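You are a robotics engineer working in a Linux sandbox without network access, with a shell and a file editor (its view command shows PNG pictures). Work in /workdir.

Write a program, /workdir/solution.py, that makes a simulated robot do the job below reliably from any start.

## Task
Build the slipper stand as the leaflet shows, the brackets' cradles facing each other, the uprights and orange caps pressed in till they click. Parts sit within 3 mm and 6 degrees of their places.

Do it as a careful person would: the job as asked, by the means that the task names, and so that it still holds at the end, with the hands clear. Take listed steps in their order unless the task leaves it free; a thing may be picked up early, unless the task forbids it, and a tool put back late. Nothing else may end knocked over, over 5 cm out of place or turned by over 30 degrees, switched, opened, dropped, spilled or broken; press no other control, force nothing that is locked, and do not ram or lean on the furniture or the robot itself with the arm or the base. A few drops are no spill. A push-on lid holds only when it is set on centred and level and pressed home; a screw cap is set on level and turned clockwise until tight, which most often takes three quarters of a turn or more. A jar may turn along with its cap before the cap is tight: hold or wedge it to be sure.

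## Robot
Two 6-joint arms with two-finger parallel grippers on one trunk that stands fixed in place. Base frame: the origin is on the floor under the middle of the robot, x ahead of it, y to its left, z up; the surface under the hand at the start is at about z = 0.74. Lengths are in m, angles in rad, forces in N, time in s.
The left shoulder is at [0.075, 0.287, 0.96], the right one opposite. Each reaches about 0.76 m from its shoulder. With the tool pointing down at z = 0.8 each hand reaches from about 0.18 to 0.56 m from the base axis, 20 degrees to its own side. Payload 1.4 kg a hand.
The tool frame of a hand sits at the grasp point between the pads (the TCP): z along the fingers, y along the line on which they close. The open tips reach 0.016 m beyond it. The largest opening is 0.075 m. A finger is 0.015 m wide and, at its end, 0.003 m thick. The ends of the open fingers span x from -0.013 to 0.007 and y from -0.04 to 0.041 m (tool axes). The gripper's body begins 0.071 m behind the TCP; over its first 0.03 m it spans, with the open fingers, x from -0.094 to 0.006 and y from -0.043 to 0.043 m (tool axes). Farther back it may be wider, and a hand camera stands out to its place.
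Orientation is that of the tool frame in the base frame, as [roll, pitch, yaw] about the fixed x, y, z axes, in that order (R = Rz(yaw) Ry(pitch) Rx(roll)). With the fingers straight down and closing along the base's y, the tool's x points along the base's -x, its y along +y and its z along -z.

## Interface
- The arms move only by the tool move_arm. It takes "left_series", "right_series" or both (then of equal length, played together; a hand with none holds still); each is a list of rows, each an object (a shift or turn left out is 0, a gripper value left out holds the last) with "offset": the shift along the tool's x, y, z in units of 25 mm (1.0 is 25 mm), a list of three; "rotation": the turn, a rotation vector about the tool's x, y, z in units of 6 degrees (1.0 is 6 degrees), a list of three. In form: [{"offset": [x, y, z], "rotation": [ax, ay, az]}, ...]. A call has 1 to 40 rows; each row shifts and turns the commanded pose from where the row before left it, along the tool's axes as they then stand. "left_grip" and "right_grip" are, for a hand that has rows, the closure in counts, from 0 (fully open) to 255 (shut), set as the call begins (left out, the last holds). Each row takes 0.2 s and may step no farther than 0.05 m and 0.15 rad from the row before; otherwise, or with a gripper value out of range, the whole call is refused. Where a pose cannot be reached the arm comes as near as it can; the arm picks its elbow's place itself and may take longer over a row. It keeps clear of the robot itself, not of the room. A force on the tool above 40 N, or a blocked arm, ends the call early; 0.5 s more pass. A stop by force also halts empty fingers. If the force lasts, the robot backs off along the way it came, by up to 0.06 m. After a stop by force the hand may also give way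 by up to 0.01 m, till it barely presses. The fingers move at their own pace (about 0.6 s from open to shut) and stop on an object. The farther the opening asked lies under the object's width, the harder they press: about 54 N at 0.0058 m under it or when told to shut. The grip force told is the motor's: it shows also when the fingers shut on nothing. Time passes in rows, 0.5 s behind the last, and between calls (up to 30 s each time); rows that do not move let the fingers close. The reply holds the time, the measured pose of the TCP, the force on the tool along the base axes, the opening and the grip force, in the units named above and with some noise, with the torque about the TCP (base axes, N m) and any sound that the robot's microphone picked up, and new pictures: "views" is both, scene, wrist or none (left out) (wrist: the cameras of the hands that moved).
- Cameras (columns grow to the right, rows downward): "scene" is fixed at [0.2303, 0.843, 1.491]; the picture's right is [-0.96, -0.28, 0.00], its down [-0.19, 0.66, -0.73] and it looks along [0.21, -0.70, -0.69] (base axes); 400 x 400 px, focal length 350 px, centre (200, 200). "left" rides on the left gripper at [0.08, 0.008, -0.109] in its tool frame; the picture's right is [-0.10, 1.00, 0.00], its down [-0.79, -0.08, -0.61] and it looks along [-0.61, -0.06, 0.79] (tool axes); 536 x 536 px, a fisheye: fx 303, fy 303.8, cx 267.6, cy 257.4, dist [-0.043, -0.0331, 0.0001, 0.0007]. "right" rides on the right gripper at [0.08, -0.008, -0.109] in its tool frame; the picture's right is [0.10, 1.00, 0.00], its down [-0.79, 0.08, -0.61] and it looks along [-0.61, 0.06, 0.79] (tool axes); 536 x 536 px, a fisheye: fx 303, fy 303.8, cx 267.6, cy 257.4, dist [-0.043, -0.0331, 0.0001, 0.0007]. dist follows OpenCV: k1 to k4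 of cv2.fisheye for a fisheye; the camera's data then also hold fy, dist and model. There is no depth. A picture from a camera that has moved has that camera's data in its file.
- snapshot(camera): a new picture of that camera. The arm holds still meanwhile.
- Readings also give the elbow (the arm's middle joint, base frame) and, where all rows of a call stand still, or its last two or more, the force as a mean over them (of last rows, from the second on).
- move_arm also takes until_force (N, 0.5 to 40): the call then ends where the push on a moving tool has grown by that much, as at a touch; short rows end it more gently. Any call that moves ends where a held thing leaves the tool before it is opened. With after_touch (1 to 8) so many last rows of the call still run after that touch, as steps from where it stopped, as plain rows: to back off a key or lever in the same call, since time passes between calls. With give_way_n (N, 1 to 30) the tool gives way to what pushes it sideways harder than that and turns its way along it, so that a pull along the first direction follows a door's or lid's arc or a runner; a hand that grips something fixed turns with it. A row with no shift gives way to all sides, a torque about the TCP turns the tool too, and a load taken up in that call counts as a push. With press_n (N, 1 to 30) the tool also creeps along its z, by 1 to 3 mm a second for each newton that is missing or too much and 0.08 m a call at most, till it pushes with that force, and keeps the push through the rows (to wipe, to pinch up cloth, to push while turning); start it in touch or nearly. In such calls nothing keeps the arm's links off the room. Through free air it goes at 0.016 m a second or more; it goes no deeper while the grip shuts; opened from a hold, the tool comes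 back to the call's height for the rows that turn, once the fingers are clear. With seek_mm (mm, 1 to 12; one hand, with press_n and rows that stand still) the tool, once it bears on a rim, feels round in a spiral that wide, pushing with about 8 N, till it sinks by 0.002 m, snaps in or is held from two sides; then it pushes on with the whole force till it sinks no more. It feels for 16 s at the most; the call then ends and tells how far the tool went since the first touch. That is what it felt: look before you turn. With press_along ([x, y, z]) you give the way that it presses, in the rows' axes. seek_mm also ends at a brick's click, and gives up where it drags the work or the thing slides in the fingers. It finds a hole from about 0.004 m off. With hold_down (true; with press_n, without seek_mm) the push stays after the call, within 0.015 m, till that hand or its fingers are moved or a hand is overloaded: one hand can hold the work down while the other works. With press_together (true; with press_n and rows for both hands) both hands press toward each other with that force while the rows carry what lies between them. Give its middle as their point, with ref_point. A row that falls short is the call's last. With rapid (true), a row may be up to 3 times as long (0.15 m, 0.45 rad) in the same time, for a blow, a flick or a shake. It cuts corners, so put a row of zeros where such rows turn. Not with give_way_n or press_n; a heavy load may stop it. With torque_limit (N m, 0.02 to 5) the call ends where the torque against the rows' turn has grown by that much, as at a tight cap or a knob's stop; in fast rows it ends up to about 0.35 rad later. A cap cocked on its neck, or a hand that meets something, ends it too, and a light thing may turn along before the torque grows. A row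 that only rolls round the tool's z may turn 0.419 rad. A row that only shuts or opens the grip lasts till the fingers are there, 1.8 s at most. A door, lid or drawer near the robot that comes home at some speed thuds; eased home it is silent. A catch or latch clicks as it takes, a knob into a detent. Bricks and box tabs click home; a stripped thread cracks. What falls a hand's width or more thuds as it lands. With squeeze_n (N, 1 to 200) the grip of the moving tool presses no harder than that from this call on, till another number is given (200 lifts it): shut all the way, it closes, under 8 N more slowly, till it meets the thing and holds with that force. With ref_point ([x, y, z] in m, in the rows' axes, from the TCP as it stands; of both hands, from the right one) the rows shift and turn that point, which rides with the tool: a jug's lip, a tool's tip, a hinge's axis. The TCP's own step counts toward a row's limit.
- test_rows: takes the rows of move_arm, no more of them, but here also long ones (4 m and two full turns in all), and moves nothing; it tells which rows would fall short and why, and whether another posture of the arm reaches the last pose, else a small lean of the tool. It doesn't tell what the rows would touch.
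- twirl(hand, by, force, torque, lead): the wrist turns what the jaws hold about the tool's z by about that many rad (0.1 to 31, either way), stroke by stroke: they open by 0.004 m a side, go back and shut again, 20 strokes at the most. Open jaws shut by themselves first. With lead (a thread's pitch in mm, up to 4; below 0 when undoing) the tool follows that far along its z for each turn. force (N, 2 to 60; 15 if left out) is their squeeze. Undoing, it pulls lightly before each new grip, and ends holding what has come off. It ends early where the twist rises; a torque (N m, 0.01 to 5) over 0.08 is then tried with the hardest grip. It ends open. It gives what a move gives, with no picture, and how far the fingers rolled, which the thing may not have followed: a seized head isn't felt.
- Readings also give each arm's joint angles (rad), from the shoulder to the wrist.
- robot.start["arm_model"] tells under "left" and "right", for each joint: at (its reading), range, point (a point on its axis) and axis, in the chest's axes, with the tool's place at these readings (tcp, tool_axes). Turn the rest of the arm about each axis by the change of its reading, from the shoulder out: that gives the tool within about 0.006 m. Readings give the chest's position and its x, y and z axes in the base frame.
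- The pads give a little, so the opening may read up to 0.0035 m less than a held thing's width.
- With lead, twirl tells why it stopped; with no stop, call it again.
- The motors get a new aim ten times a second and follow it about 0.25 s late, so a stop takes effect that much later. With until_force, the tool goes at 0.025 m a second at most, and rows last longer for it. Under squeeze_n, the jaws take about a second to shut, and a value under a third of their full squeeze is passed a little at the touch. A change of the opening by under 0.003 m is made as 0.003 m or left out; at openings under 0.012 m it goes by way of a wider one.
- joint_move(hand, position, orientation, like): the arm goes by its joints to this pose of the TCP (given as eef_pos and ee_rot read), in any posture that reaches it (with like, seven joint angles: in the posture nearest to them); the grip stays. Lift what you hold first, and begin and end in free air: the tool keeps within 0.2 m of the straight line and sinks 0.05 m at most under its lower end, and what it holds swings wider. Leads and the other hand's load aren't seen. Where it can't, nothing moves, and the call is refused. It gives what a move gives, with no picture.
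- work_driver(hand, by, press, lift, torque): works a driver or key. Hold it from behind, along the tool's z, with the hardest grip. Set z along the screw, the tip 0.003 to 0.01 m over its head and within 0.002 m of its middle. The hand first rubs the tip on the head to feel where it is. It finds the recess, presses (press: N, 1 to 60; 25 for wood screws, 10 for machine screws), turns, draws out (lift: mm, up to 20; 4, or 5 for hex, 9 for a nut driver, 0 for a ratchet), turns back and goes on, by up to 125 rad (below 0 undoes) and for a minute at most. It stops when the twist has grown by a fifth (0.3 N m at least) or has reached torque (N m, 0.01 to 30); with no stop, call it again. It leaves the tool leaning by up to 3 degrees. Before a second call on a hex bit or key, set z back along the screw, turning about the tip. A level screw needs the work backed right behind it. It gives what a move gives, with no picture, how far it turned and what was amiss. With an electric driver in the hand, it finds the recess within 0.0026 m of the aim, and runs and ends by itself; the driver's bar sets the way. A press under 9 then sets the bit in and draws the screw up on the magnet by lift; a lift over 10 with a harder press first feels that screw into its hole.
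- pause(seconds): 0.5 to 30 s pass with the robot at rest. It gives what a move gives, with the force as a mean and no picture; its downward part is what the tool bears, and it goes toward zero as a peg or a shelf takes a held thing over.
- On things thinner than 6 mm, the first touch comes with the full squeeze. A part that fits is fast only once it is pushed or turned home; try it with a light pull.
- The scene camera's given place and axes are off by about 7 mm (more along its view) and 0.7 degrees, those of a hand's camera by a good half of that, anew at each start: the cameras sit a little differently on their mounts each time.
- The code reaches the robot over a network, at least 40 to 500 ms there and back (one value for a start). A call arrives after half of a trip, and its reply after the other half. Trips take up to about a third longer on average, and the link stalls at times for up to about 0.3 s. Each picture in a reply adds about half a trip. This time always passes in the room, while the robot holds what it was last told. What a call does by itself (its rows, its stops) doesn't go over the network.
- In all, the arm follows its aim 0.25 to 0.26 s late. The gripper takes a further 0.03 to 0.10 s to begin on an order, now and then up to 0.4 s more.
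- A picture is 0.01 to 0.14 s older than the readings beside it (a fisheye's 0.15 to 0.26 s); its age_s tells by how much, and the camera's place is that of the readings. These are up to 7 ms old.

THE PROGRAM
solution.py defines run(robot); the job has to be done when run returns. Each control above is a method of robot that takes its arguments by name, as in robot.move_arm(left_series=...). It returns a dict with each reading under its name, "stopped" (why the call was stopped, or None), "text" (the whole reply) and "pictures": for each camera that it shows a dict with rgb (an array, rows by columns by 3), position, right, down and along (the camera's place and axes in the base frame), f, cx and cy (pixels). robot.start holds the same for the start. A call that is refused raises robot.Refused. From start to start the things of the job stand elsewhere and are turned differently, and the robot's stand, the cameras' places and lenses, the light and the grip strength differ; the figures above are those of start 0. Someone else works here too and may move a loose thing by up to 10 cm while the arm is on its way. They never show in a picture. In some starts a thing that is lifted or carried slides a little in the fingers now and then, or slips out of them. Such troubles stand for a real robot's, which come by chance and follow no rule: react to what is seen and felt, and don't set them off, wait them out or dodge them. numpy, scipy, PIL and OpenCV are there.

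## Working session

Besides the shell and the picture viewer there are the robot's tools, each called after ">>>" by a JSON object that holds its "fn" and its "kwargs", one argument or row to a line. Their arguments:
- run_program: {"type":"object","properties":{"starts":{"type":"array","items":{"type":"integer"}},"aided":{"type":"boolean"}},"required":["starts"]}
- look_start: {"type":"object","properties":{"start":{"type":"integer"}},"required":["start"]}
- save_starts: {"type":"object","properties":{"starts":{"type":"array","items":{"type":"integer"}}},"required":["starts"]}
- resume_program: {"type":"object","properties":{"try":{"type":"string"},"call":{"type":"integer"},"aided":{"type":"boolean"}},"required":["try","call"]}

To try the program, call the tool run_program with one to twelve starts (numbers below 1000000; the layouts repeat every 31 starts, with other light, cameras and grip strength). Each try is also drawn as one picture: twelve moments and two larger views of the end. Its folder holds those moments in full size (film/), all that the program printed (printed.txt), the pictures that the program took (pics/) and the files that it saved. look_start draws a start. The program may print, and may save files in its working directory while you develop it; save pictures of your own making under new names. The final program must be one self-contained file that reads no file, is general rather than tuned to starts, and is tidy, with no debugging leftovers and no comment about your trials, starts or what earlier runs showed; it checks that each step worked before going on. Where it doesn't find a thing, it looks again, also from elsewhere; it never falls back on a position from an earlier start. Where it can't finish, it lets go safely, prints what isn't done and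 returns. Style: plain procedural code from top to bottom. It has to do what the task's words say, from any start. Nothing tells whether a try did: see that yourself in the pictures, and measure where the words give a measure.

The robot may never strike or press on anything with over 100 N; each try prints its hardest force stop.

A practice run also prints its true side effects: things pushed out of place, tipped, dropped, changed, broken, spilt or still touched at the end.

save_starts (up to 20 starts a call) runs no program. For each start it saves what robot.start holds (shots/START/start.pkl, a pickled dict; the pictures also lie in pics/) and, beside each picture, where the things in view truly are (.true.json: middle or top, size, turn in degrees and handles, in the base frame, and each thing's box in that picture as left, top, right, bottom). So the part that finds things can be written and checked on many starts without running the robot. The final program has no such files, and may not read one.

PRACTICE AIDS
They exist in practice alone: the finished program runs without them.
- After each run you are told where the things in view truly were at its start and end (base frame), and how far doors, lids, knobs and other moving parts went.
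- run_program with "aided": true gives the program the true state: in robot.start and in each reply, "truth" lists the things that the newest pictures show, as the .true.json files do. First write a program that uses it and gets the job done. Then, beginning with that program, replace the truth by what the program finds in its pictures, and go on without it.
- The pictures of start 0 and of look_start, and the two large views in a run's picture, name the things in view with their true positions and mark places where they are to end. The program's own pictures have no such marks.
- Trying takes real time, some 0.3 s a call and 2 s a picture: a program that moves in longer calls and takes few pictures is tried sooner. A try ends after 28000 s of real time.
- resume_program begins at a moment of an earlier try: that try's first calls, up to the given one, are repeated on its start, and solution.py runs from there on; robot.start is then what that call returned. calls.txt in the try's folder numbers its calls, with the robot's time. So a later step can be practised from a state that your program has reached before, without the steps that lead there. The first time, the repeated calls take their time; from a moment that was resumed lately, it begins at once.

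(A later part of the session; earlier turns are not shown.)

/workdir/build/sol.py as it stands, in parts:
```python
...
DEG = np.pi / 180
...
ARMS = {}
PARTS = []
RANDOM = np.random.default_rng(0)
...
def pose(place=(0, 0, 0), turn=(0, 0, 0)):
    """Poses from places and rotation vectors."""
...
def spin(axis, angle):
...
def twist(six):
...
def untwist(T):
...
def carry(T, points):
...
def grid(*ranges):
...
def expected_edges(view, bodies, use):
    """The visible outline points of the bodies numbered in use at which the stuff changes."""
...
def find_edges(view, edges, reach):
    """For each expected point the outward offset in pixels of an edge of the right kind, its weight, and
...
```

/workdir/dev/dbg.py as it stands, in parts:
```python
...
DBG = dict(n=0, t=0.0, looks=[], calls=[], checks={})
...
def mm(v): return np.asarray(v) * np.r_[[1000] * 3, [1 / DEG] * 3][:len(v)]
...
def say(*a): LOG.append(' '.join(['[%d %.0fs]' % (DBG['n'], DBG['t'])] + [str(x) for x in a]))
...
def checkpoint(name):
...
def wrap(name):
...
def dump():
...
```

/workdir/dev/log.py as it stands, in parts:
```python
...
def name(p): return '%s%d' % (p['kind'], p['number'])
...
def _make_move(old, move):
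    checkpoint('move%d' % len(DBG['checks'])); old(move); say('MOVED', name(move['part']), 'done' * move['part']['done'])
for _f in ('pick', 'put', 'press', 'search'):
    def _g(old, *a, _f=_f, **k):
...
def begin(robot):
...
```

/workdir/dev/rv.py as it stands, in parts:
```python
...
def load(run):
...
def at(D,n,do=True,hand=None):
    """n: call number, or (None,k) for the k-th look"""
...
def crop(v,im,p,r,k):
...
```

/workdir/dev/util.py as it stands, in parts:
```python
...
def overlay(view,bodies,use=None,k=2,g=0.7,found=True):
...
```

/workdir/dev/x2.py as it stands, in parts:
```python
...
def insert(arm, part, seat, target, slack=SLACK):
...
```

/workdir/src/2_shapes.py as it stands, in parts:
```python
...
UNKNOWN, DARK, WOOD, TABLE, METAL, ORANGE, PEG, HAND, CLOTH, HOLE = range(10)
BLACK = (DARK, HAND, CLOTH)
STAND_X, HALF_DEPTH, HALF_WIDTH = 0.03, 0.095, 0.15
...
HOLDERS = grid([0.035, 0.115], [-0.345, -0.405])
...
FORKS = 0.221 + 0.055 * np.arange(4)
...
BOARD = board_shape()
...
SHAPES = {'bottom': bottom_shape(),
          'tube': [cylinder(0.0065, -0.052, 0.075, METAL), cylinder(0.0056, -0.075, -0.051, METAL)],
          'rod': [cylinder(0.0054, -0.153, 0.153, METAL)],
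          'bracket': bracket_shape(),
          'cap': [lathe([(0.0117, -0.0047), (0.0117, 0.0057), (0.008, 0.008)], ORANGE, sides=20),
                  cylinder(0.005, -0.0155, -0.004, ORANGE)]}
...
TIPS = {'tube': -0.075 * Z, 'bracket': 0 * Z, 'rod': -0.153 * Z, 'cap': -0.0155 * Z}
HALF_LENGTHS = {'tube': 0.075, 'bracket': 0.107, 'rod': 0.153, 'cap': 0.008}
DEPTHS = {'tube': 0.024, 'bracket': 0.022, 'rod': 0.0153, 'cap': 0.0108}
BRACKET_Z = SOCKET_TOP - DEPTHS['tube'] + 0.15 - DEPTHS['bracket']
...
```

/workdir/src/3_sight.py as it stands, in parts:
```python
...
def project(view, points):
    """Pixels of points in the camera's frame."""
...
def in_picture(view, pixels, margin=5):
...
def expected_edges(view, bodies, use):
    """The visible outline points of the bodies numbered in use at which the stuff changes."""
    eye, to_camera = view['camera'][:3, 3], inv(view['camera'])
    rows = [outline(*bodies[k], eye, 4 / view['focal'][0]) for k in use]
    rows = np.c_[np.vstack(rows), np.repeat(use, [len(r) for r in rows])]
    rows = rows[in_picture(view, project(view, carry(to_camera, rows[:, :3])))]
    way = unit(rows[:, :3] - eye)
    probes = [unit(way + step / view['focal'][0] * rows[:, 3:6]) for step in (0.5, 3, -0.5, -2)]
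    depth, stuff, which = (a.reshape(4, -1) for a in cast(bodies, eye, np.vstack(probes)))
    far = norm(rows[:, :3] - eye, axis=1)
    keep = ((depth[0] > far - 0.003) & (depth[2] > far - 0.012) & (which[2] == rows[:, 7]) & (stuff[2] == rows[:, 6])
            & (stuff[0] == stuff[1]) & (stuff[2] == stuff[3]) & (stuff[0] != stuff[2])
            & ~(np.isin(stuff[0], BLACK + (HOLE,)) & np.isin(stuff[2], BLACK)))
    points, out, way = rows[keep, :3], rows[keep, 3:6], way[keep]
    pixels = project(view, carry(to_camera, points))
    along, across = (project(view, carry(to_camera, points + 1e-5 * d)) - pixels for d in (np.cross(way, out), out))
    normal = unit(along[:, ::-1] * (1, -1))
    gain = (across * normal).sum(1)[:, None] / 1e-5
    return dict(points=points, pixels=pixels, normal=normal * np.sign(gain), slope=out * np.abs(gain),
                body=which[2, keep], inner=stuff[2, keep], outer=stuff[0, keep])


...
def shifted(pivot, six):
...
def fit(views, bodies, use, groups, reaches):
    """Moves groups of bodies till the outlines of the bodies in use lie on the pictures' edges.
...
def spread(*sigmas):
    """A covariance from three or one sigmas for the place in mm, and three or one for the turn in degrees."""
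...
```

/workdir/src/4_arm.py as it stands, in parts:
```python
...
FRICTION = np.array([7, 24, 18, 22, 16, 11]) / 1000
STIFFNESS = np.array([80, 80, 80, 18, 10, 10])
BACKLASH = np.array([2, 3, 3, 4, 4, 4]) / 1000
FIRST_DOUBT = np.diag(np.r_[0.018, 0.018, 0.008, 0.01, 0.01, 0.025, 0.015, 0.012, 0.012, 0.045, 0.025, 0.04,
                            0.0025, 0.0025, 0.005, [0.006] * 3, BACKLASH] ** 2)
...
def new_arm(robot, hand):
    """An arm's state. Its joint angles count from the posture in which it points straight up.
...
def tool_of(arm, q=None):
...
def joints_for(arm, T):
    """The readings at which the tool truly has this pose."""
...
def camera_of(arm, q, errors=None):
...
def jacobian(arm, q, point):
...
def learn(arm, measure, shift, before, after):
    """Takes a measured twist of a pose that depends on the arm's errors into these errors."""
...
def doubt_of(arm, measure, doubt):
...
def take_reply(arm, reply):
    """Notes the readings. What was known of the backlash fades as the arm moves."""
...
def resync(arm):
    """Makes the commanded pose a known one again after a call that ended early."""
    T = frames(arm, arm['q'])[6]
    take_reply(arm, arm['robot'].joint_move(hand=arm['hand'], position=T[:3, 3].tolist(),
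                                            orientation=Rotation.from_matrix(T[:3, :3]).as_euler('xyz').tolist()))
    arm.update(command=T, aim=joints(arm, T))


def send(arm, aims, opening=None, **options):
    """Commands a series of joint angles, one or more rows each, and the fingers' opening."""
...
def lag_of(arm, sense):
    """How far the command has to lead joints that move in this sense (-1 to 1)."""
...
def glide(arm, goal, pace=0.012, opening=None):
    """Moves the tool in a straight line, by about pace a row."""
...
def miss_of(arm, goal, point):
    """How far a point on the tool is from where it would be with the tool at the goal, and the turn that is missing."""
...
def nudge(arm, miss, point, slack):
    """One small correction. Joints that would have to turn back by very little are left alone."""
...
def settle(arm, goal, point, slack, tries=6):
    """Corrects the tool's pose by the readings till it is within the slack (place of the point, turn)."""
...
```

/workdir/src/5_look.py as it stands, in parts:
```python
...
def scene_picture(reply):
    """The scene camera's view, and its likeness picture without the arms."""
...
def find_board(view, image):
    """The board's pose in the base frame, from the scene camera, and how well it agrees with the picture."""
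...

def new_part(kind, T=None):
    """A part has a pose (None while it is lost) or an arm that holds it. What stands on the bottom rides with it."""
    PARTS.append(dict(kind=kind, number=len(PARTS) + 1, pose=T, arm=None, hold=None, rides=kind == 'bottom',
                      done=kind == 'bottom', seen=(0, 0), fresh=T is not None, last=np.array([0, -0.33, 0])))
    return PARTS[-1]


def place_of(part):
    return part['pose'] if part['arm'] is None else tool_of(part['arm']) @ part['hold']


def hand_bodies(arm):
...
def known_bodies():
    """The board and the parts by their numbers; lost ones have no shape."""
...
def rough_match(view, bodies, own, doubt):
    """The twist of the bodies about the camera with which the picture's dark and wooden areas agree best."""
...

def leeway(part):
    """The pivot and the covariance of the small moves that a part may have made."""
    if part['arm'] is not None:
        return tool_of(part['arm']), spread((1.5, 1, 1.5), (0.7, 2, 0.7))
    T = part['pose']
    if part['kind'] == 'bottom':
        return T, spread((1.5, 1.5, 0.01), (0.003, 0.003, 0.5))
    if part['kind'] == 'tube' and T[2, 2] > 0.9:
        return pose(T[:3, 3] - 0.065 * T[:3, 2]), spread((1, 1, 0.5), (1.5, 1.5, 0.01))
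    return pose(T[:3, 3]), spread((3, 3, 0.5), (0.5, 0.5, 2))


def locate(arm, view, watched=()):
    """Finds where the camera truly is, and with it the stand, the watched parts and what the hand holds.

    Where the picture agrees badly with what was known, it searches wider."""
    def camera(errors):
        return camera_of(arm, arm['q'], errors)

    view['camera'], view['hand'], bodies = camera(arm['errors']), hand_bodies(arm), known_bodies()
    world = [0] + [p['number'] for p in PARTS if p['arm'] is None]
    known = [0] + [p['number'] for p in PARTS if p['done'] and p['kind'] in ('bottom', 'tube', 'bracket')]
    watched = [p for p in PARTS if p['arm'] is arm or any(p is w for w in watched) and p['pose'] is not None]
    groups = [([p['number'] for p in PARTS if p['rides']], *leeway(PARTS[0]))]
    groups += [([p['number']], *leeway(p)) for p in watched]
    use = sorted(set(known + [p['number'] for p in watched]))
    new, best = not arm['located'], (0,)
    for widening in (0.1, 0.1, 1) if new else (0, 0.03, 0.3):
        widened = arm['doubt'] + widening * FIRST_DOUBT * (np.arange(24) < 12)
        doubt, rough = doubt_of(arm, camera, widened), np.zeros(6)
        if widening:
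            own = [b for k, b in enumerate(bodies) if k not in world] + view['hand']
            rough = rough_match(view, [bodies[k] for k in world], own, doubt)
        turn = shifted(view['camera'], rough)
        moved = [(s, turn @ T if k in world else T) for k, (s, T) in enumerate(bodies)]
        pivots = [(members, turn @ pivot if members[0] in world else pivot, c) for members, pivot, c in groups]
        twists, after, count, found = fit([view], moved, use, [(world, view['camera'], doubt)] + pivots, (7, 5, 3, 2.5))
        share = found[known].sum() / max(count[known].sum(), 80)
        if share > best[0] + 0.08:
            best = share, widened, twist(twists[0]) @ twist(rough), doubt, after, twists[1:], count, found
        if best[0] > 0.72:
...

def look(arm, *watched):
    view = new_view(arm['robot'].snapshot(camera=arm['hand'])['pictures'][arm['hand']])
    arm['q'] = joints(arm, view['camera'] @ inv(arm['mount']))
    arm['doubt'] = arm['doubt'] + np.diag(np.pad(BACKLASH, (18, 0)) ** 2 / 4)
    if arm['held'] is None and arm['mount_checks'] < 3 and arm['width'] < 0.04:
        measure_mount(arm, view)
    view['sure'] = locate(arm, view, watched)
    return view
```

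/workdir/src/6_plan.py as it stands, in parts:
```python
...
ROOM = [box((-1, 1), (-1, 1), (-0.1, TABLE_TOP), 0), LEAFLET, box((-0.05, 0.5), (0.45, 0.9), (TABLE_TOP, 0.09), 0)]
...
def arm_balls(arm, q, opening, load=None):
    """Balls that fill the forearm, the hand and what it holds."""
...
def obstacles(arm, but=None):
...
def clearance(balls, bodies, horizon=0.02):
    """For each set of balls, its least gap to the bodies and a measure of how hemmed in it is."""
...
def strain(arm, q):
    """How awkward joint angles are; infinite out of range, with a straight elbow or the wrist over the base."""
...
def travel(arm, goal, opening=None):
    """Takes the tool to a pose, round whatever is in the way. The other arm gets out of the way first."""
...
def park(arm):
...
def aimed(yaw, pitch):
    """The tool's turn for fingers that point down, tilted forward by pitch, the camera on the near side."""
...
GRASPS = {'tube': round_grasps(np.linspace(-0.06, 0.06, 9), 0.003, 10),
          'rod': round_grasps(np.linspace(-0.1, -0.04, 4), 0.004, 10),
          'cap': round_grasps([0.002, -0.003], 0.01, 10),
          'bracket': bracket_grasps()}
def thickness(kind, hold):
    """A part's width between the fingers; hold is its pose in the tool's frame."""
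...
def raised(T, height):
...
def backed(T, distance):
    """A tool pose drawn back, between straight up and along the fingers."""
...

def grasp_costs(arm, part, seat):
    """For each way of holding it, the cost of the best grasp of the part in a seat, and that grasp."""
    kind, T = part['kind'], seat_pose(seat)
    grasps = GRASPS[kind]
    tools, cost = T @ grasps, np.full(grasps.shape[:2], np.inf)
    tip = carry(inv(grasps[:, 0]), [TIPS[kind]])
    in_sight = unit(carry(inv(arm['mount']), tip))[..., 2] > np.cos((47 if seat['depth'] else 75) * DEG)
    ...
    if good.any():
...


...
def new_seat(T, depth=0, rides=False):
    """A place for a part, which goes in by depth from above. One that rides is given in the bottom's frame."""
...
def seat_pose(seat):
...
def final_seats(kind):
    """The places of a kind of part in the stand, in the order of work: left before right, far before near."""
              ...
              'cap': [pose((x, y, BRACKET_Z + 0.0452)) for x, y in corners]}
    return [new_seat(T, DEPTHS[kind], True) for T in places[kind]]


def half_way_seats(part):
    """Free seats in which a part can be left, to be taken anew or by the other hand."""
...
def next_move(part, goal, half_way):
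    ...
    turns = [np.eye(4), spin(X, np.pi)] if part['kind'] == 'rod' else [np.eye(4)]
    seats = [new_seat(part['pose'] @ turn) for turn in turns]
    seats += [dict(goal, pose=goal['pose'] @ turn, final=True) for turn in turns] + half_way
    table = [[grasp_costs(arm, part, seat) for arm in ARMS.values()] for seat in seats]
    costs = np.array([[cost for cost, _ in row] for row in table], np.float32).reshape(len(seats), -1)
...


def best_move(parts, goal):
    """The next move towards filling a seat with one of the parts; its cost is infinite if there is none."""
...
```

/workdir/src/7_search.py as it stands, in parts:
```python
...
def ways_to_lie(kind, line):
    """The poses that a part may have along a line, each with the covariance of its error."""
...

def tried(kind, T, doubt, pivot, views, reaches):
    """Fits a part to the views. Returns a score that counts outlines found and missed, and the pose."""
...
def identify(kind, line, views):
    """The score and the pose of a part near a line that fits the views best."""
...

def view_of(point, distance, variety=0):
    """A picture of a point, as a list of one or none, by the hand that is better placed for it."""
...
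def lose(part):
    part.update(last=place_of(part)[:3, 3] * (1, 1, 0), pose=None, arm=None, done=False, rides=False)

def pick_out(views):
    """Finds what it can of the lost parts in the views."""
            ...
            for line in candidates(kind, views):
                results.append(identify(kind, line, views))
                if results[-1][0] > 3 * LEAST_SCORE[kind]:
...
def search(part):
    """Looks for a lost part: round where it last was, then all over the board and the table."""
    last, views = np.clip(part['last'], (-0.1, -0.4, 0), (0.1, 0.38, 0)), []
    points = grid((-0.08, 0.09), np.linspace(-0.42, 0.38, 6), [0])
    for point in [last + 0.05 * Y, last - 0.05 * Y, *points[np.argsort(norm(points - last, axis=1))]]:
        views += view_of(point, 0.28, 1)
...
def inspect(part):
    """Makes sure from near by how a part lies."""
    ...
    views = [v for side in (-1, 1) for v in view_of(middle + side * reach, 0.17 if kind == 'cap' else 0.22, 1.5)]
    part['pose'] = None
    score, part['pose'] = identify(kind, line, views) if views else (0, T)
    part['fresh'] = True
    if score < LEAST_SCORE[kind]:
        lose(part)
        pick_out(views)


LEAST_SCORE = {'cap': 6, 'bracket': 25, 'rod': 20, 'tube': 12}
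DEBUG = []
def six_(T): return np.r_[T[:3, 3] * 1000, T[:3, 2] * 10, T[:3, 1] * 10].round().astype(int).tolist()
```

View /workdir/v/a.png

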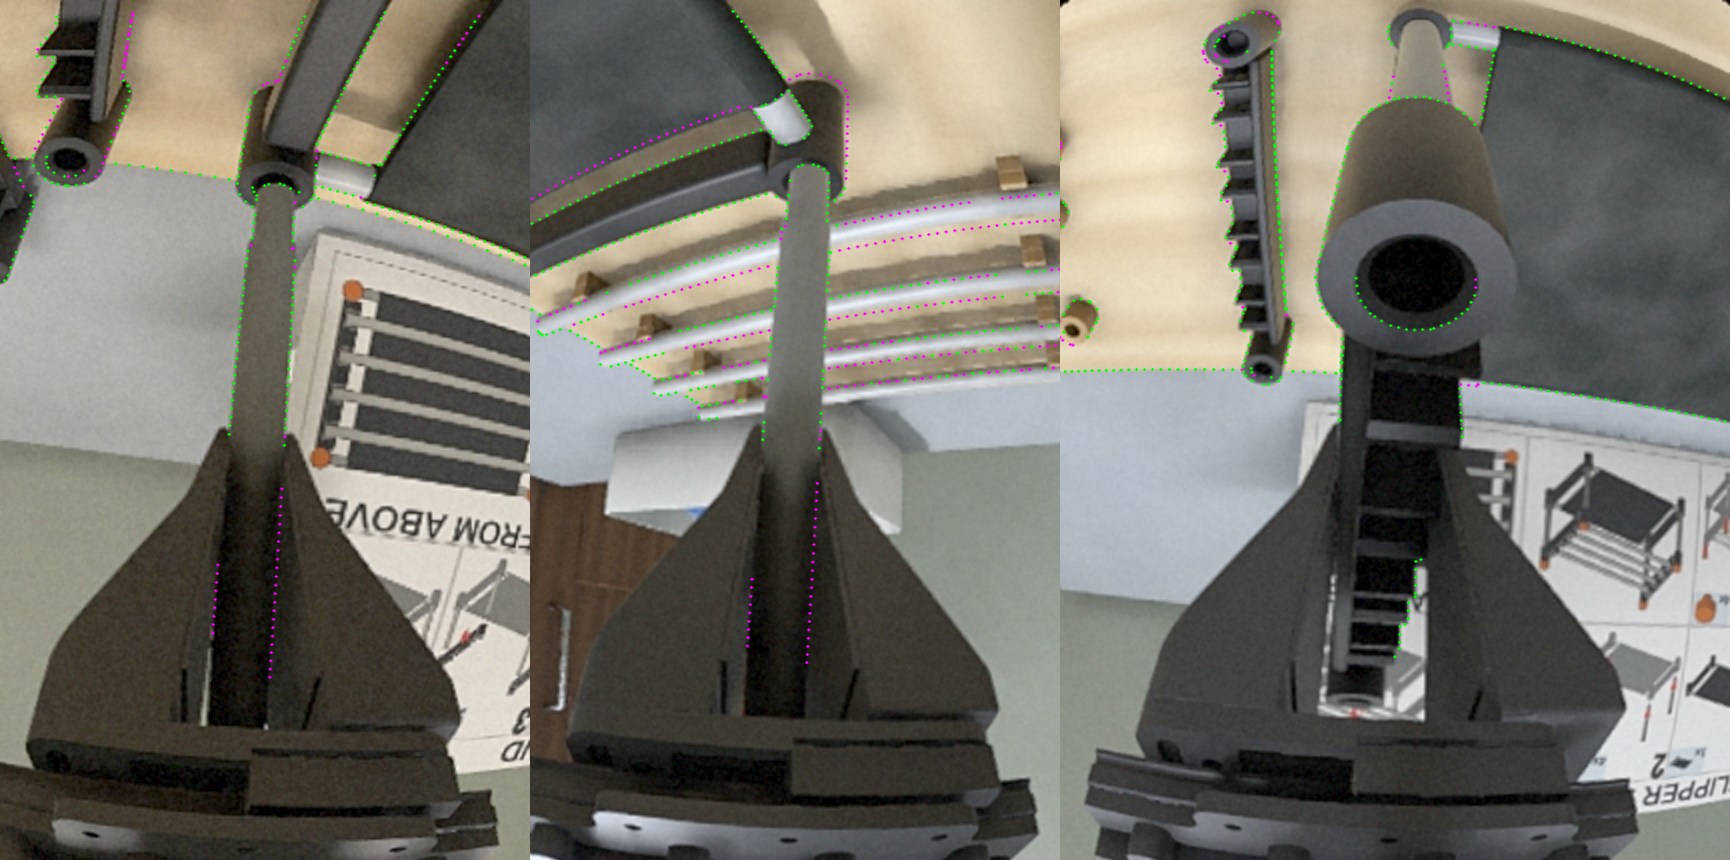

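```bash
cd /workdir && cp -r src src_v1 && python - <<'E'
import re
def sub(f,a,b,n=1):
    s=open(f).read(); assert s.count(a)>=1,(f,a); open(f,'w').write(s.replace(a,b) if n==0 else s.replace(a,b,n))
sub('src/2_shapes.py',"DEPTHS = {'tube': 0.024, 'bracket': 0.022,","DEPTHS = {'tube': 0.0205, 'bracket': 0.0202,")
sub('src/4_arm.py',"[80, 80, 80, 18, 10, 10]","[80, 80, 80, 10, 10, 10]")
sub('src/3_sight.py',"& ~(np.isin(stuff[0], BLACK + (HOLE,)) & np.isin(stuff[2], BLACK)))",
 "& ~(np.isin(stuff[0], BLACK + (HOLE,)) & np.isin(stuff[2], BLACK)) & ((stuff[0] != HAND) | (stuff[2] == ORANGE)))")
sub('src/4_arm.py','''    take_reply(arm, arm['robot'].joint_move(hand=arm['hand'], position=T[:3, 3].tolist(),
                                            orientation=Rotation.from_matrix(T[:3, :3]).as_euler('xyz').tolist()))
''','''    if 'is now the measured one' not in arm['text']:
        take_reply(arm, arm['robot'].joint_move(hand=arm['hand'], position=T[:3, 3].tolist(),
                                                orientation=Rotation.from_matrix(T[:3, :3]).as_euler('xyz').tolist()))
''')
s=open('src/5_look.py').read()
a=s.index('def new_part'); b=s.index('def place_of')
s=s[:a]+'''def new_part(kind, T=None):
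    """A part has a pose (None while it is lost) or an arm that holds it. What stands on the bottom rides with it.
    A fresh part has been made sure of; a firm one sits in a holder and serves as a landmark."""
    PARTS.append(dict(kind=kind, number=len(PARTS) + 1, pose=T, arm=None, hold=None, rides=kind == 'bottom',
                      done=kind == 'bottom', fresh=T is not None, firm=T is not None, clicked=False, seen=(0, 0),
                      last=np.array([0, -0.33, 0]), searches=0))


'''+s[b:]
a=s.index('def leeway'); b=s.index('def look(')
s=s[:a]+'''def leeway(part):
    """The pivot and the covariance of the small moves that a part may have made."""
    if part['arm'] is not None:
        return tool_of(part['arm']), spread((1.5, 1, 1.5), (0.7, 2, 0.7))
    T = part['pose']
    if part['kind'] == 'bottom':
        return T, spread((1.5, 1.5, 0.01), (0.003, 0.003, 0.5))
    if part['kind'] == 'tube' and T[2, 2] > 0.9:
        return pose(T[:3, 3] - 0.065 * T[:3, 2]), spread(1, (1.5, 1.5, 0.01))
    return pose(T[:3, 3]), spread(2, 1.5) if part['rides'] else spread((3, 3, 0.5), (0.5, 0.5, 2))


def tried(part, T, pivot, doubt, views, reaches):
    """Fits a part to the views from a pose. Returns a score, the new pose, and the outline points expected and found."""
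    bodies, number = known_bodies(), part['number']
    bodies[number] = SHAPES[part['kind']], T
    twists, _, count, found = fit(views, bodies, [number], [([number], pivot, doubt)], reaches)
    T = shifted(pivot, twists[0]) @ T
    corners = carry(T, np.vstack([s['corners'] for s in SHAPES[part['kind']]]))
    sunk = -clearance(np.pad(corners, ((0, 0), (0, 1)))[None], [(BOARD[:1] + ROOM[:1], np.eye(4))])[0][0]
    return found[number] - (0.55 + 100 * max(sunk - 0.002, 0)) * count[number], T, (count[number], found[number])


def refit(part, view):
    """Seeks a part that is badly seen in ever wider circles round where it should be."""
    (pivot, doubt), T = leeway(part), place_of(part)
    if part['arm'] is not None:
        doubt = spread((1.5, 0.3, 1.5), (0.2, 2.5, 0.2))
    best = tried(part, T, pivot, doubt, [view], (2.5,))
    for scale in np.repeat([2, 4, 8], [3, 8, 14 * (part['arm'] is not None)]):
        if best[2][1] > 0.8 * best[2][0]:
            break
        start = shifted(pivot, scale * RANDOM.multivariate_normal(np.zeros(6), doubt)) @ T
        score, *rest = tried(part, start, pivot, 4 * doubt, [view], (12, 8, 5, 3, 2.5))
        best = max(best, (score - 1 - 0.5 * scale, *rest), key=first)
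    part['seen'] = best[2]
    if not is_missing(part):
        part.update({'pose': best[1]} if part['arm'] is None else {'hold': inv(tool_of(part['arm'])) @ best[1]})


def is_missing(part):
    count, found = part['seen']
    return count > 12 and found < 0.5 * count


def locate(arm, view, watched=()):
    """Finds where the camera truly is, and with it the stand, the watched parts and what the hand holds.

    Till the picture agrees well with what is known, it searches ever wider."""
    def camera(errors):
        return camera_of(arm, arm['q'], errors)

    view['camera'], view['hand'], bodies = camera(arm['errors']), hand_bodies(arm), known_bodies()
    world = [0] + [p['number'] for p in PARTS if p['arm'] is None]
    known = [0] + [p['number'] for p in PARTS if p['firm']]
    watched = [p for p in PARTS if p['arm'] is arm or any(p is w for w in watched) and p['pose'] is not None]
    groups = [([p['number'] for p in PARTS if p['rides']], *leeway(PARTS[0]))]
    groups += [([p['number']], *leeway(p)) for p in watched]
    use = sorted(set(known + [p['number'] for p in watched]))
    new, best = not arm['located'], (0,)
    for scale, enough in ((1, 0.9), (3, 0.78), (4, 0.72), (5, 0.7), (10, 0))[2 * new:]:
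        widened = arm['doubt'] + (scale - 1) ** 2 / 250 * FIRST_DOUBT * (np.arange(24) < 12)
        doubt, rough = doubt_of(arm, camera, widened), np.zeros(6)
        if scale > 3:
            own = [b for k, b in enumerate(bodies) if k not in world] + view['hand']
            rough = rough_match(view, [bodies[k] for k in world], own, doubt)
        turn = shifted(view['camera'], rough)
        moved = [(s, turn @ T if k in world else T) for k, (s, T) in enumerate(bodies)]
        pivots = [(members, turn @ pivot if members[0] in world else pivot, c * (scale ** 2 if members[0] == 1 else 1))
                  for members, pivot, c in groups]
        twists, after, count, found = fit([view], moved, use, [(world, view['camera'], doubt)] + pivots,
                                          (16, 12, 9, 7, 5, 3, 2.5)[0 if scale in (3, 5) else 3:])
        share = found[known].sum() / max(count[known].sum(), 80)
        if share > best[0] + 0.01 * scale:
            best = share, widened, twist(twists[0]) @ twist(rough), doubt, after, twists[1:], count, found
        if best[0] > enough:
            break
    view['share'] = best[0]
    if best[0] < (0.68 if new else 0.55):
        return False
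    _, arm['doubt'], move, doubt, after, twists, count, found = best
    learn(arm, camera, untwist(inv(move)), doubt, after)
    view['camera'], view['hand'], arm['located'] = camera(arm['errors']), hand_bodies(arm), True
    for (members, pivot, _), six in list(zip(groups, twists))[::-1]:
        for part in (PARTS[k - 1] for k in members):
            part['seen'] = count[part['number']], found[part['number']]
            if found[members].sum() > 0.45 * count[members].sum():
                key, move = ('pose', shifted(pivot, six)) if part['arm'] is None else ('hold', twist(six))
                part[key] = move @ part[key]
    for part in watched:
        if part['seen'][1] < 0.7 * part['seen'][0]:
            refit(part, view)
    return True


'''+s[b:]
open('src/5_look.py','w').write(s)

s=open('src/7_search.py').read()
a=s.index('def tried'); b=s.index('def view_of')
s=s[:a]+'''def identify(part, line, views):
    """The score and the pose of a part near a line that fits the views best. Upside down counts as less likely."""
    def scored(T, doubt, reaches):
        score, T, _ = tried(part, T, pivot, doubt, views, reaches)
        return score * (0.6 if kind == 'bracket' and T[2, 2] < -0.7 else 1), T

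    views = [v for v in views if in_picture(v, project(v, carry(inv(v['camera']), line[None, :3, 3]))[0], -40)]
    kind = part['kind']
    pivot, results = pose(line[:3, 3]) if kind == 'cap' else line, [(0, line, spread(1, 1))]
    for T, doubt in ways_to_lie(kind, line) if views else ():
        best = scored(T, doubt, (8, 4, 3) if kind == 'cap' else (16, 11, 7, 4))
        for six in RANDOM.multivariate_normal(np.zeros(6), 0.5 * doubt, 0 if kind == 'cap' else 5):
            best = max(best, scored(shifted(pivot, six) @ best[1], doubt, (5, 3)), key=first)
        results.append((*best, doubt))
    results = [scored(T, doubt, (4, 3, 2.5)) if score > 0 else (0, T) for score, T, doubt in sorted(results, key=first)[-4:]]
    DEBUG.append(sorted([(six_(T), round(s, 1)) for s, T in results], key=lambda r: -r[1]))
    return max(results, key=first)


'''+s[b:]
s=s.replace("pose=None, arm=None, done=False, rides=False)","pose=None, arm=None, done=False, rides=False, firm=False,\n                searches=0)")
s=s.replace("identify(kind, line, views))","identify(part, line, views))")
s=s.replace("""    part['pose'] = None
    score, part['pose'] = identify(kind, line, views) if views else (0, T)
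    part['fresh'] = True
    if score < LEAST_SCORE[kind]:
        lose(part)
        pick_out(views)
""","""    if views:
        part['pose'] = None
        score, found = identify(part, line, views)
        part.update(pose=found if score > LEAST_SCORE[kind] else T, fresh=True, firm=False)
        if score < LEAST_SCORE[kind]:
            lose(part)
            pick_out(views)
""")
s=s.replace("""    last, views = np.clip(part['last'], (-0.1, -0.4, 0), (0.1, 0.38, 0)), []
""","""    last, views = np.clip(part['last'], (-0.1, -0.4, 0), (0.1, 0.38, 0)), []
    part['searches'] += 1
""")
open('src/7_search.py','w').write(s)

s=open('src/6_plan.py').read()
s=s.replace('''def grasp_costs(arm, part, seat):
    """For each way of holding it, the cost of the best grasp of the part in a seat, and that grasp."""
    kind, T = part['kind'], seat_pose(seat)
    grasps = GRASPS[kind]
''','''def grasp_costs(arm, part, seat, grasps):
    """For each way of holding it, the cost of the best grasp of the part in a seat, and that grasp."""
    kind, T = part['kind'], seat_pose(seat)
''')
s=s.replace("grasp_costs(arm, part, seat) for arm","grasp_costs(arm, part, seat, GRASPS[part['kind']]) for arm")
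s=s.replace("seats = [new_seat(part['pose'] @ turn) for turn in turns]","seats = [new_seat(part['pose'] @ turn) for turn in turns]")
s=s.replace('''def best_move(''','''def suited(arm, seat):
    """The cost of setting the held part into a seat, and the seat turned to suit the hand."""
    part = arm['held']
    turns = spin(Z, np.arange(0, 1 if part['kind'] == 'bracket' else 360, 5) * DEG)
    cost, grasp = grasp_costs(arm, part, seat, (turns @ inv(part['hold']))[None])
    return cost[0], dict(seat, pose=seat['pose'] @ grasp[0] @ part['hold'])


def best_move(''')
s=s.replace("    return [new_seat(T, DEPTHS[kind], True) for T in places[kind]]","    return [new_seat(T, DEPTHS[kind], True) for T in places[kind]]\n\n\n"+'''def sits_in(part, seat, height):
    """Whether a part is in a seat, with both its ends less than height above their places."""
    if part['pose'] is None or part['arm'] is not None:
        return False
    ends, places = (carry(T, ENDS[part['kind']]) for T in (part['pose'], seat_pose(seat)))
    ways = [ends, ends[::-1]] if part['kind'] == 'rod' else [ends]
    return any((np.abs(way - places) < (0.008, 0.008, height)).all() for way in ways)''')
open('src/6_plan.py','w').write(s)
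sub('src/2_shapes.py',"HALF_LENGTHS =","ENDS = {'tube': np.outer((-0.075, 0.02), Z), 'bracket': np.outer((-HALF_DEPTH, HALF_DEPTH), X),\n        'rod': np.outer((-0.153, 0.153), Z), 'cap': np.outer((-0.0155, 0.008), Z)}\nHALF_LENGTHS =")
E
cat > src/8_handle.py <<'E'


# ---------------------------------------------------------------- handling

SLACKS = {kind: np.r_[np.array(place) / 1000, np.array(turn) * DEG] for kind, place, turn in (
    ('tube', (0.5, 0.5, 1.5), (0.8, 0.8, 4)), ('bracket', (0.5, 0.5, 1.5), (1, 0.5, 0.25)),
    ('rod', (1, 0.6, 1.5), (0.4, 4, 0.4)), ('cap', (0.5, 0.5, 1.5), (2, 2, 5)), ('hand', (1, 1, 1), (1.5, 1.5, 2)))}
# How far above its place a part may be and yet be guided by its seat.
ENGAGED = {'tube': 0.012, 'bracket': 0.007, 'rod': 0.005, 'cap': 0.006}
TOPS = {'tube': 0.075 * Z, 'cap': 0.008 * Z}
TOE = np.array([0.0055, 0, 0.0143])


def is_held(arm):
    """Whether the part is still between the fingers; if not, it is lost."""
    part = arm['held']
    if part is not None and arm['width'] < 0.004:
        lose(part)
        arm['held'] = None
    return arm['held'] is not None


def withdraw(arm, opening):
    send(arm, [arm['aim']] * 3, opening)
    return glide(arm, backed(tool_of(arm), 0.05))


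def pick(arm, part, grasp):
    """Takes a part and lifts it; says whether the hand has it."""
    width, origin = float(thickness(part['kind'], inv(grasp))), np.zeros(3)
    part.update(fresh=False, firm=False)
    if not travel(arm, backed(part['pose'] @ grasp, 0.05), width + 0.016):
        return False
    for distance in (0.022, 0.008):
        if not look(arm, part)['sure'] or is_missing(part):
            return False
        glide(arm, backed(part['pose'] @ grasp, distance))
    settle(arm, backed(part['pose'] @ grasp, 0.006), origin, 2 * SLACKS['hand'])
    settle(arm, part['pose'] @ grasp, origin, SLACKS['hand'], 4)
    offset = untwist(inv(tool_of(arm)) @ part['pose'] @ grasp) * (1, 0, 1, 0, 1, 0)
    send(arm, [arm['aim']] * 4, 0)
    if abs(arm['width'] + 0.001 - width) > 0.004:
        withdraw(arm, width + 0.016)
        return False
    part.update(arm=arm, hold=twist(offset) @ inv(grasp), rides=False)
    arm['held'] = part
    glide(arm, raised(tool_of(arm), 0.04), 0.008)
    return is_held(arm)


def lower(arm, goal, tip, slack, depth):
    """Goes down to just past the goal in small steps, till the part is held up. In a hole it lets that guide it."""
    stalls = 0
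    for _ in range(20):
        miss = miss_of(arm, goal, tip)
        if miss[2] > 0.001 or stalls == 2:
            break
        step = miss * np.r_[[depth + miss[2] < 0.002] * 2, 1, 1, 1, 1]
        step[2] = -0.004
        if not nudge(arm, step, tip, slack):
            resync(arm)
            break
        stalls = stalls + 1 if miss_of(arm, goal, tip)[2] < miss[2] + 0.0012 else 0


def push(arm, force, point):
    """Bears down at a point on the tool, by commanding each joint as far on as it will give under that force."""
    give = jacobian(arm, arm['q'], carry(tool_of(arm), [point])[0])[2] * -force / STIFFNESS
    arm['sense'] = np.clip(give / 0.01, -1, 1)
    if not send(arm, np.linspace(arm['aim'], arm['q'] + give + lag_of(arm, arm['sense']), 3)[1:]):
        resync(arm)


def press(arm, point, forces):
    """Presses harder and harder till there is a click or the tool strays, and relaxes; says whether it clicked."""
    start = tool_of(arm)
    for force in forces:
        miss = miss_of(arm, start, point)
        if 'snap' in arm['heard'] or norm(miss[:2]) > 0.008 or miss[2] > 0.03:
            break
        push(arm, force, point)
    push(arm, 0, point)
    return 'snap' in arm['heard']


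def put(arm, part, seat):
    """Takes the held part to a seat and lowers it in; says whether it went in."""
    kind, depth = part['kind'], seat['depth']
    slack = SLACKS[kind] if depth else 2 * SLACKS['hand']

    def goal(height):
        return raised(seat_pose(seat), height) @ inv(part['hold'])

    def tip():
        return carry(part['hold'], [TIPS[kind]])[0]

    arm['heard'] = ''
    for attempt in range(8):
        if norm(miss_of(arm, goal(depth + 0.012), tip())[:3]) > 0.02 or attempt == 0:
            look(arm)
            cost, seat = suited(arm, seat)
            if not travel(arm, goal(depth + 0.02)):
                if is_held(arm):
                    continue
        for height, loose in ((0.008, 2), (0.003, 1))[:2 if depth else 1]:
            if not is_held(arm):
                return False
            look(arm)
            settle(arm, goal(depth + height), tip(), loose * slack)
        lower(arm, goal(0 if seat['final'] or not depth else 0.005), tip(), slack, depth)
        if depth and kind != 'rod' and (seat['final'] or -miss_of(arm, goal(0), tip())[2] > ENGAGED[kind]):
            press(arm, tip(), (5, 9))
        if not depth or not is_held(arm):
            return is_held(arm)
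        look(arm)
        miss = miss_of(arm, goal(0), tip())
        if 'snap' in arm['heard'] or -0.005 < -miss[2] < ENGAGED[kind] and norm(miss[:2]) < 0.005:
            return True
        glide(arm, raised(tool_of(arm), depth + 0.008 + miss[2]), 0.006)
    return False


def let_go(arm):
    part = arm['held']
    push(arm, 0, np.zeros(3))
    part.update(pose=place_of(part), arm=None)
    arm['held'] = None
    withdraw(arm, arm['width'] + 0.016)


def make_move(move):
    """Takes a part to a seat, or, where it won't go in, sets it down elsewhere; then looks how it sits."""
    arm, part, seat = move['arm'], move['part'], move['seat']
    kind, home = part['kind'], new_seat(part['pose'], DEPTHS[part['kind']] * part['firm'])
    if not pick(arm, part, move['grasp']):
        return
    if not put(arm, part, seat) and is_held(arm):
        for _, seat in sorted((suited(arm, s) for s in [home] + half_way_seats(part)), key=first)[:3]:
            if put(arm, part, seat) or not is_held(arm):
                break
    if seat['final'] and kind in TOPS and is_held(arm):
        press(arm, carry(part['hold'], [TIPS[kind]])[0], range(10, 23, 3))
    if is_held(arm):
        let_go(arm)
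        part.update(rides=seat['rides'], clicked='snap' in arm['heard'])
        part['fresh'] = look(arm, part)['sure'] and not is_missing(part)


def press_home(part):
    """Presses a part that stands in its seat down with the tips of the shut fingers, till it clicks."""
    def top():
        return pose(carry(part['pose'], [TOPS[part['kind']]])[0])

    turns, ways = aimed(*(grid(np.arange(-120, 121, 10), np.arange(10, 46, 5)) * DEG).T) @ pose(-TOE), []
    for arm in ARMS.values():
        tools = top() @ turns
        q = joints_for(arm, np.array([tools, raised(tools, 0.03)]))
        cost = strain(arm, q).sum(0) + 30 * (1 + tools[:, 2, 2]) + 20 * q[0, :, 4] ** 2 + 0.5 * arm['parked']
        cost[clearance(arm_balls(arm, q[0], 0), obstacles(arm, part))[0] < 0.003] = np.inf
        ways.append((cost.min(), arm, turns[cost.argmin()]))
    cost, arm, turn = min(ways, key=first)
    part['fresh'] = False
    if np.isinf(cost) or not travel(arm, raised(top() @ turn, 0.03), 0):
        return
    for height in (0.012, 0.004):
        if not look(arm, part)['sure'] or is_missing(part):
            return
        settle(arm, raised(top() @ turn, height), TOE, SLACKS['hand'] * (1, 1, 2, 2, 2, 2))
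    arm['heard'] = ''
    lower(arm, raised(top() @ turn, -0.004), TOE, SLACKS['hand'], 0.006)
    part['clicked'] = press(arm, TOE, range(6, 34, 3))
    glide(arm, raised(tool_of(arm), 0.03))


# ---------------------------------------------------------------- the job

def take_stock(kind):
    """Marks as done the parts of a kind that are home; returns the seats that are still to be filled."""
    seats = []
    for seat in final_seats(kind):
        for part in (p for p in PARTS if p['kind'] == kind and not p['done']):
            if part['clicked'] if kind in TOPS else part['fresh']:
                if sits_in(part, seat, 0.02 if part['clicked'] else 0.004):
                    part.update(done=True, rides=True, firm=kind != 'rod')
                    part['pose'] = seat_pose(seat) if part['firm'] else part['pose']
        if not any(p['kind'] == kind and p['done'] and sits_in(p, seat, 0.02) for p in PARTS):
            seats.append(seat)
    return seats


def fit_all(kind):
    """Brings all parts of a kind home; says whether that worked."""
    for _ in range(24):
        seats = take_stock(kind)
        if not seats:
            return True
        parts = [p for p in PARTS if p['kind'] == kind and not p['done']]
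        known = [p for p in parts if p['pose'] is not None]
        lost = [p for p in parts if p['pose'] is None and p['searches'] < (1 if known else 2)]
        standing = [p for p in known if kind in TOPS and sits_in(p, seats[0], ENGAGED[kind])]
        if lost:
            search(lost[0])
        elif standing:
            press_home(standing[0]) if standing[0]['fresh'] else inspect(standing[0])
        elif known:
            move = best_move(known, seats[0])
            if not move['part']['fresh']:
                inspect(move['part'])
            elif np.isfinite(move['cost']):
                make_move(move)
            else:
                inspect(known[RANDOM.integers(len(known))])
        else:
            break
    return not take_stock(kind)


def get_bearings(robot):
    """Finds the board and the parts, and lets each hand learn where it truly is."""
    for hand in ('left', 'right'):
        ARMS[hand] = new_arm(robot, hand)
    new_part('bottom', pose(STAND_X * X))
    for x, y in HOLDERS:
        new_part('tube', pose((x, y, 0.075)))
    for y in FORKS:
        new_part('rod', pose((0, y, 0.016), Y * np.pi / 2))
    for kind in ['bracket'] * 2 + ['cap'] * 4:
        new_part(kind)
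    board, score = find_board(*scene_picture(robot.start))
    for arm in ARMS.values():
        arm['board'] = board
    for arm in ARMS.values():
        park(arm)
    board, score = max((board, score), find_board(*scene_picture(robot.snapshot(camera='scene'))), key=lambda b: b[1])
    for arm in ARMS.values():
        arm['board'] = board
    for point, distance in (((0, 0.22, 0), 0.33), ((0, 0.33, 0), 0.26), ((-0.08, 0.2, 0), 0.22)):
        view_of(np.array(point), distance)
    pick_out([view for point, distance in (((0, -0.2, 0), 0.33), ((-0.08, -0.36, 0), 0.3), ((0.1, -0.33, 0), 0.3))
              for view in view_of(np.array(point), distance)])
E
cat > dev/y1.py <<'E'
def run(robot):
    try:
        begin(robot)
        for kind in ('tube', 'bracket', 'rod', 'cap'):
            checkpoint(kind)
            if not fit_all(kind): print('FAILED at', kind); break
        for arm in ARMS.values(): park(arm)
    except Exception: say(traceback.format_exc()); print(traceback.format_exc()[-300:])
    dump()
E
python - <<'E'
s=open('/workdir/dev/log.py').read()
s=s.replace("say('MOVED', name(move['part']), 'done' * move['part']['done'])","say('MOVED', name(move['part']), 'clicked' * move['part']['clicked'], 'fresh' * move['part']['fresh']); dump()\n    if DBG['t'] > 2600: raise Exception('too long')")
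s=s.replace("for _f in ('pick', 'put', 'press', 'search'):","for _f in ('pick', 'put', 'press', 'search', 'press_home'):")
s+='''@wrap('refit')
def _refit(old, part, view):
    T = place_of(part); s = part['seen']; old(part, view); N = place_of(part)
    say('  refit', name(part), '%d/%d' % s[::-1], '-> %d/%d' % part['seen'][::-1], mm(np.r_[N[:3, 3] - T[:3, 3], untwist(N @ inv(T))[3:]]))
'''
open('/workdir/dev/log.py','w').write(s)
E
dev/mk.sh dev/dbg.py dev/log.py dev/y1.py
cat > dev/bench.py <<'E'
# bench.py RUN... : replays every k-th look with the present locate
import sys,re; sys.path.insert(0,'/workdir/dev')
from rv import *
step=int(sys.argv[1])
for run in sys.argv[2:]:
    D=load(run); old={}
    for l in open(D['run']+'/log.txt'):
        m=re.match(r'\[(\d+) \S+ look \S+ \S+ (\S+)',l)
        if m: old[int(m[1])]=float(m[2])
    rows=[]; t=time.time()
    for k,(n,hand,s,w) in list(enumerate(D['looks']))[::step]:
        arm,v=at(D,(None,k),False)
        for p in PARTS:
            if 'firm' not in p: p['firm']=p['done'] or p['kind'] in('tube','rod') and p['pose'] is not None and p['arm'] is None and p['hold'] is None
        locate(arm,v,[PARTS[i-1] for i in w])
        rows.append('%d:%.0f>%.0f'%(n,100*old[n],100*v['share'])+''.join('(%d/%d)'%p['seen'][::-1] for p in PARTS if p['arm'] is arm or p['number'] in w))
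    print(run,'%.1fs/look'%((time.time()-t)/len(rows)),' '.join(rows))
E
python dev/bench.py 3 010_start8 010_start14; python dev/bench.py 2 010_start1 | cut -c1-700
```

```text
1644 solution.py
010_start8 0.5s/look 5:96>80 11:97>96 20:93>87(95/104) 32:86>80(64/71) 67:32>92(106/129) 78:80>85(39/51) 105:75>77(27/31) 117:65>76(82/91) 133:94>94(48/53) 157:81>83(32/40) 170:89>86(5/5) 184:88>87(6/6) 210:91>87(16/24) 217:66>66(183/197) 231:83>79(105/113) 254:83>78(120/148) 262:63>63(177/212) 278:81>72(114/119) 304:78>72(113/140)
010_start14 0.4s/look 5:85>72 12:88>87 21:80>84(41/55) 32:88>87(29/51) 56:81>82(43/72) 72:92>93(54/60) 93:84>79(38/43) 108:86>89(71/78) 120:83>77(44/46) 135:83>75(43/50) 158:87>89(97/103) 173:94>94(64/67) 192:94>94(61/66) 209:93>93(66/68) 227:92>92(61/66) 248:61>91(49/54) 268:70>87(63/67) 289:83>85(18/91) 295:74>83(116/119) 308:85>90(64/70) 331:84>85 337:73>73 347:72>69 355:68>68 362:71>66
010_start1 0.8s/look 5:98>81 9:87>76 14:76>72 19:50>74(97/106) 23:36>78(117/119) 27:14>79(116/118) 31:71>77(113/114) 50:64>69(50/84) 70:70>76(20/44) 79:49>49(24/72) 91:60>61(25/46) 108:57>52(19/44) 117:42>48(25/72) 129:42>50(29/65) 144:69>58(23/35) 153:29>34(25/39) 168:60>46(32/60) 174:8>58(17/73) 178:14>57(18/70) 182:12>59(23/76)
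```

```bash
cd /workdir && python - <<'E'
import sys; sys.path.insert(0,'dev')
from rv import *
ims=[]
for run,k in (('009_start24',2),('010_start8',1)):
    D=load(run)
    arm,v=at(D,(None,k),False)
    for p in PARTS: p['firm']=p['done']
    locate(arm,v,[]); print(v['share'])
    B=known_bodies()
    im=overlay(v,B+hand_bodies(arm),list(range(len(B))),4)
    ims.append(crop(v,im,(-0.06,0.27,0.016),105,4))
    for p in PARTS:
        if p['kind']=='rod':
            E=expected_edges(v,B+hand_bodies(arm),[p['number']]); off,w,_=find_edges(v,E,3)
            side=E['slope'][:,1]>0; g=norm(E['slope'],axis=1)
            print([(round(float(np.median((off/g*1000)[m&(w>0)])),2),int((m&(w>0)).sum()),int(m.sum())) for m in (side,~side) if (m&(w>0)).any()])
cv2.imwrite('v/a.png',np.hstack(ims))
E
```

```text
Traceback (most recent call last):
  File "<stdin>", line 8, in <module>
  File "/workdir/build/sol.py", line 749, in locate
    new, best = not arm['located'], (0,)
                    ~~~^^^^^^^^^^^
KeyError: 'located'
```

View /workdir/v/a.png

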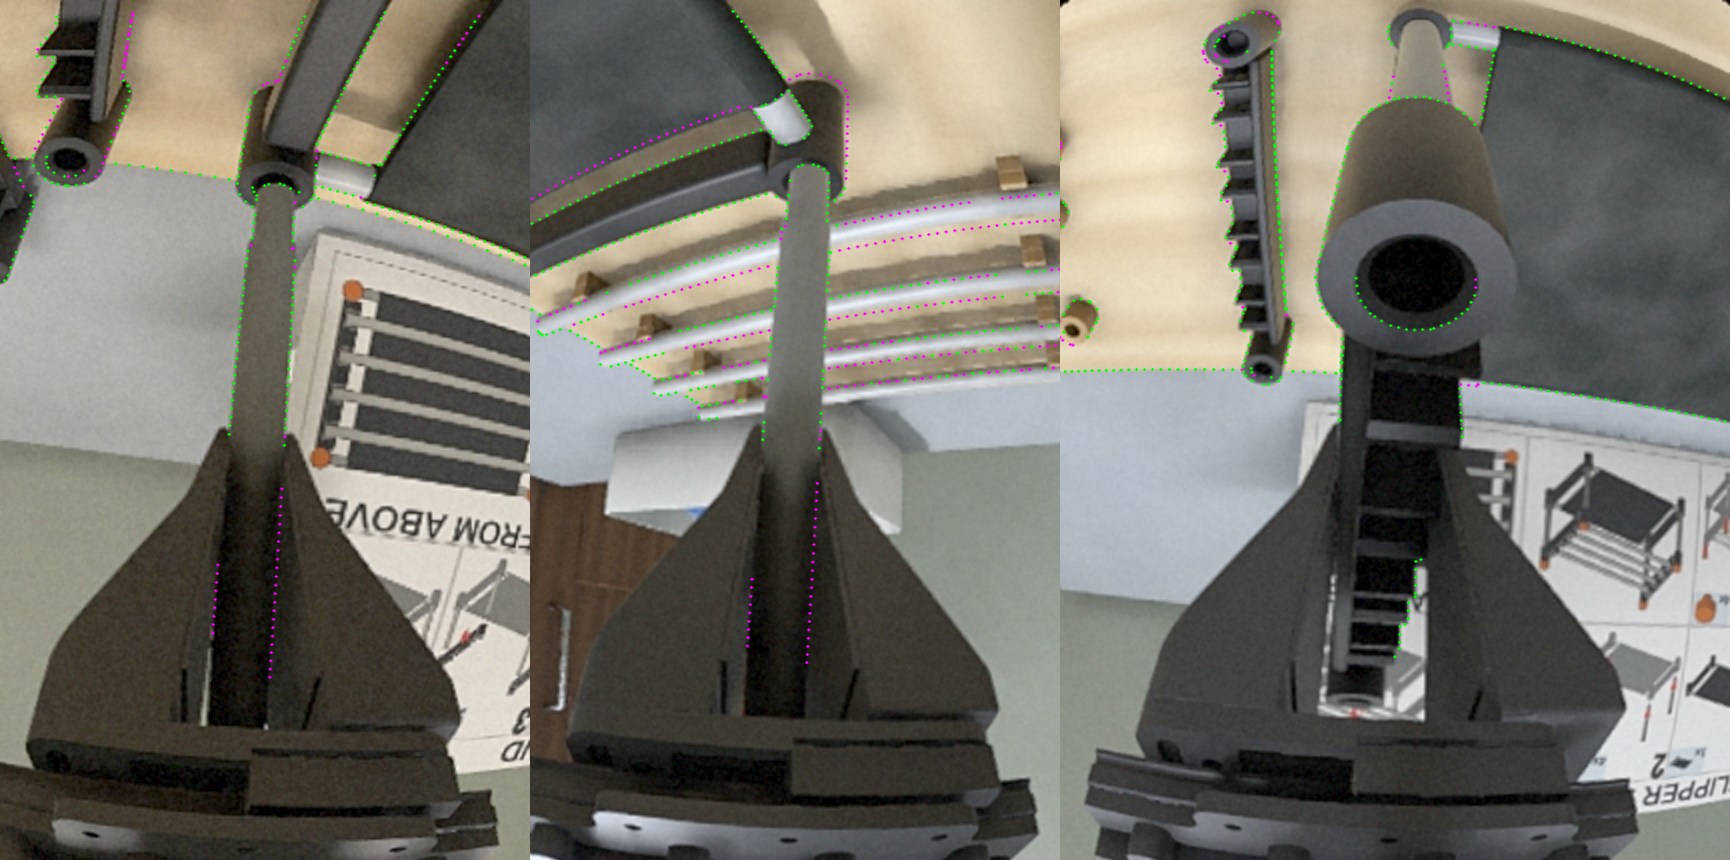

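```bash
cd /workdir && rm v/a.png; python - <<'E'
import sys; sys.path.insert(0,'dev')
from rv import *
ims=[]
for run,k in (('010_start30',2),('010_start8',1)):
    D=load(run)
    arm,v=at(D,(None,k),False)
    for p in PARTS: p['firm']=p['done']
    locate(arm,v,[]); print(v['share'])
    B=known_bodies()
    im=overlay(v,B+hand_bodies(arm),list(range(len(B))),4)
    ims.append(crop(v,im,(-0.08,0.27,0.016),85,4))
    for p in PARTS:
        if p['kind']=='rod':
            E=expected_edges(v,B+hand_bodies(arm),[p['number']]); off,w,_=find_edges(v,E,3)
            side=E['slope'][:,1]>0; g=norm(E['slope'],axis=1)
            print([(round(float(np.median((off/g*1000)[m&(w>0)])),2),int((m&(w>0)).sum()),int(m.sum())) for m in (side,~side) if (m&(w>0)).any()])
cv2.imwrite('v/a.png',np.hstack(ims))
E
```

```text
0.9873949579831933
[(0.28, 59, 60), (0.47, 57, 57)]
[(-0.98, 75, 75), (0.38, 77, 77)]
[(-0.64, 76, 76), (-0.12, 79, 80)]
[(-0.16, 80, 80), (-0.69, 76, 76)]
0.8114285714285714
[(-0.06, 59, 61), (0.87, 64, 64)]
[(-0.11, 59, 59), (0.55, 61, 61)]
[(-0.9, 76, 76), (0.06, 77, 80)]
[(-0.19, 70, 70), (-1.01, 67, 68)]
```

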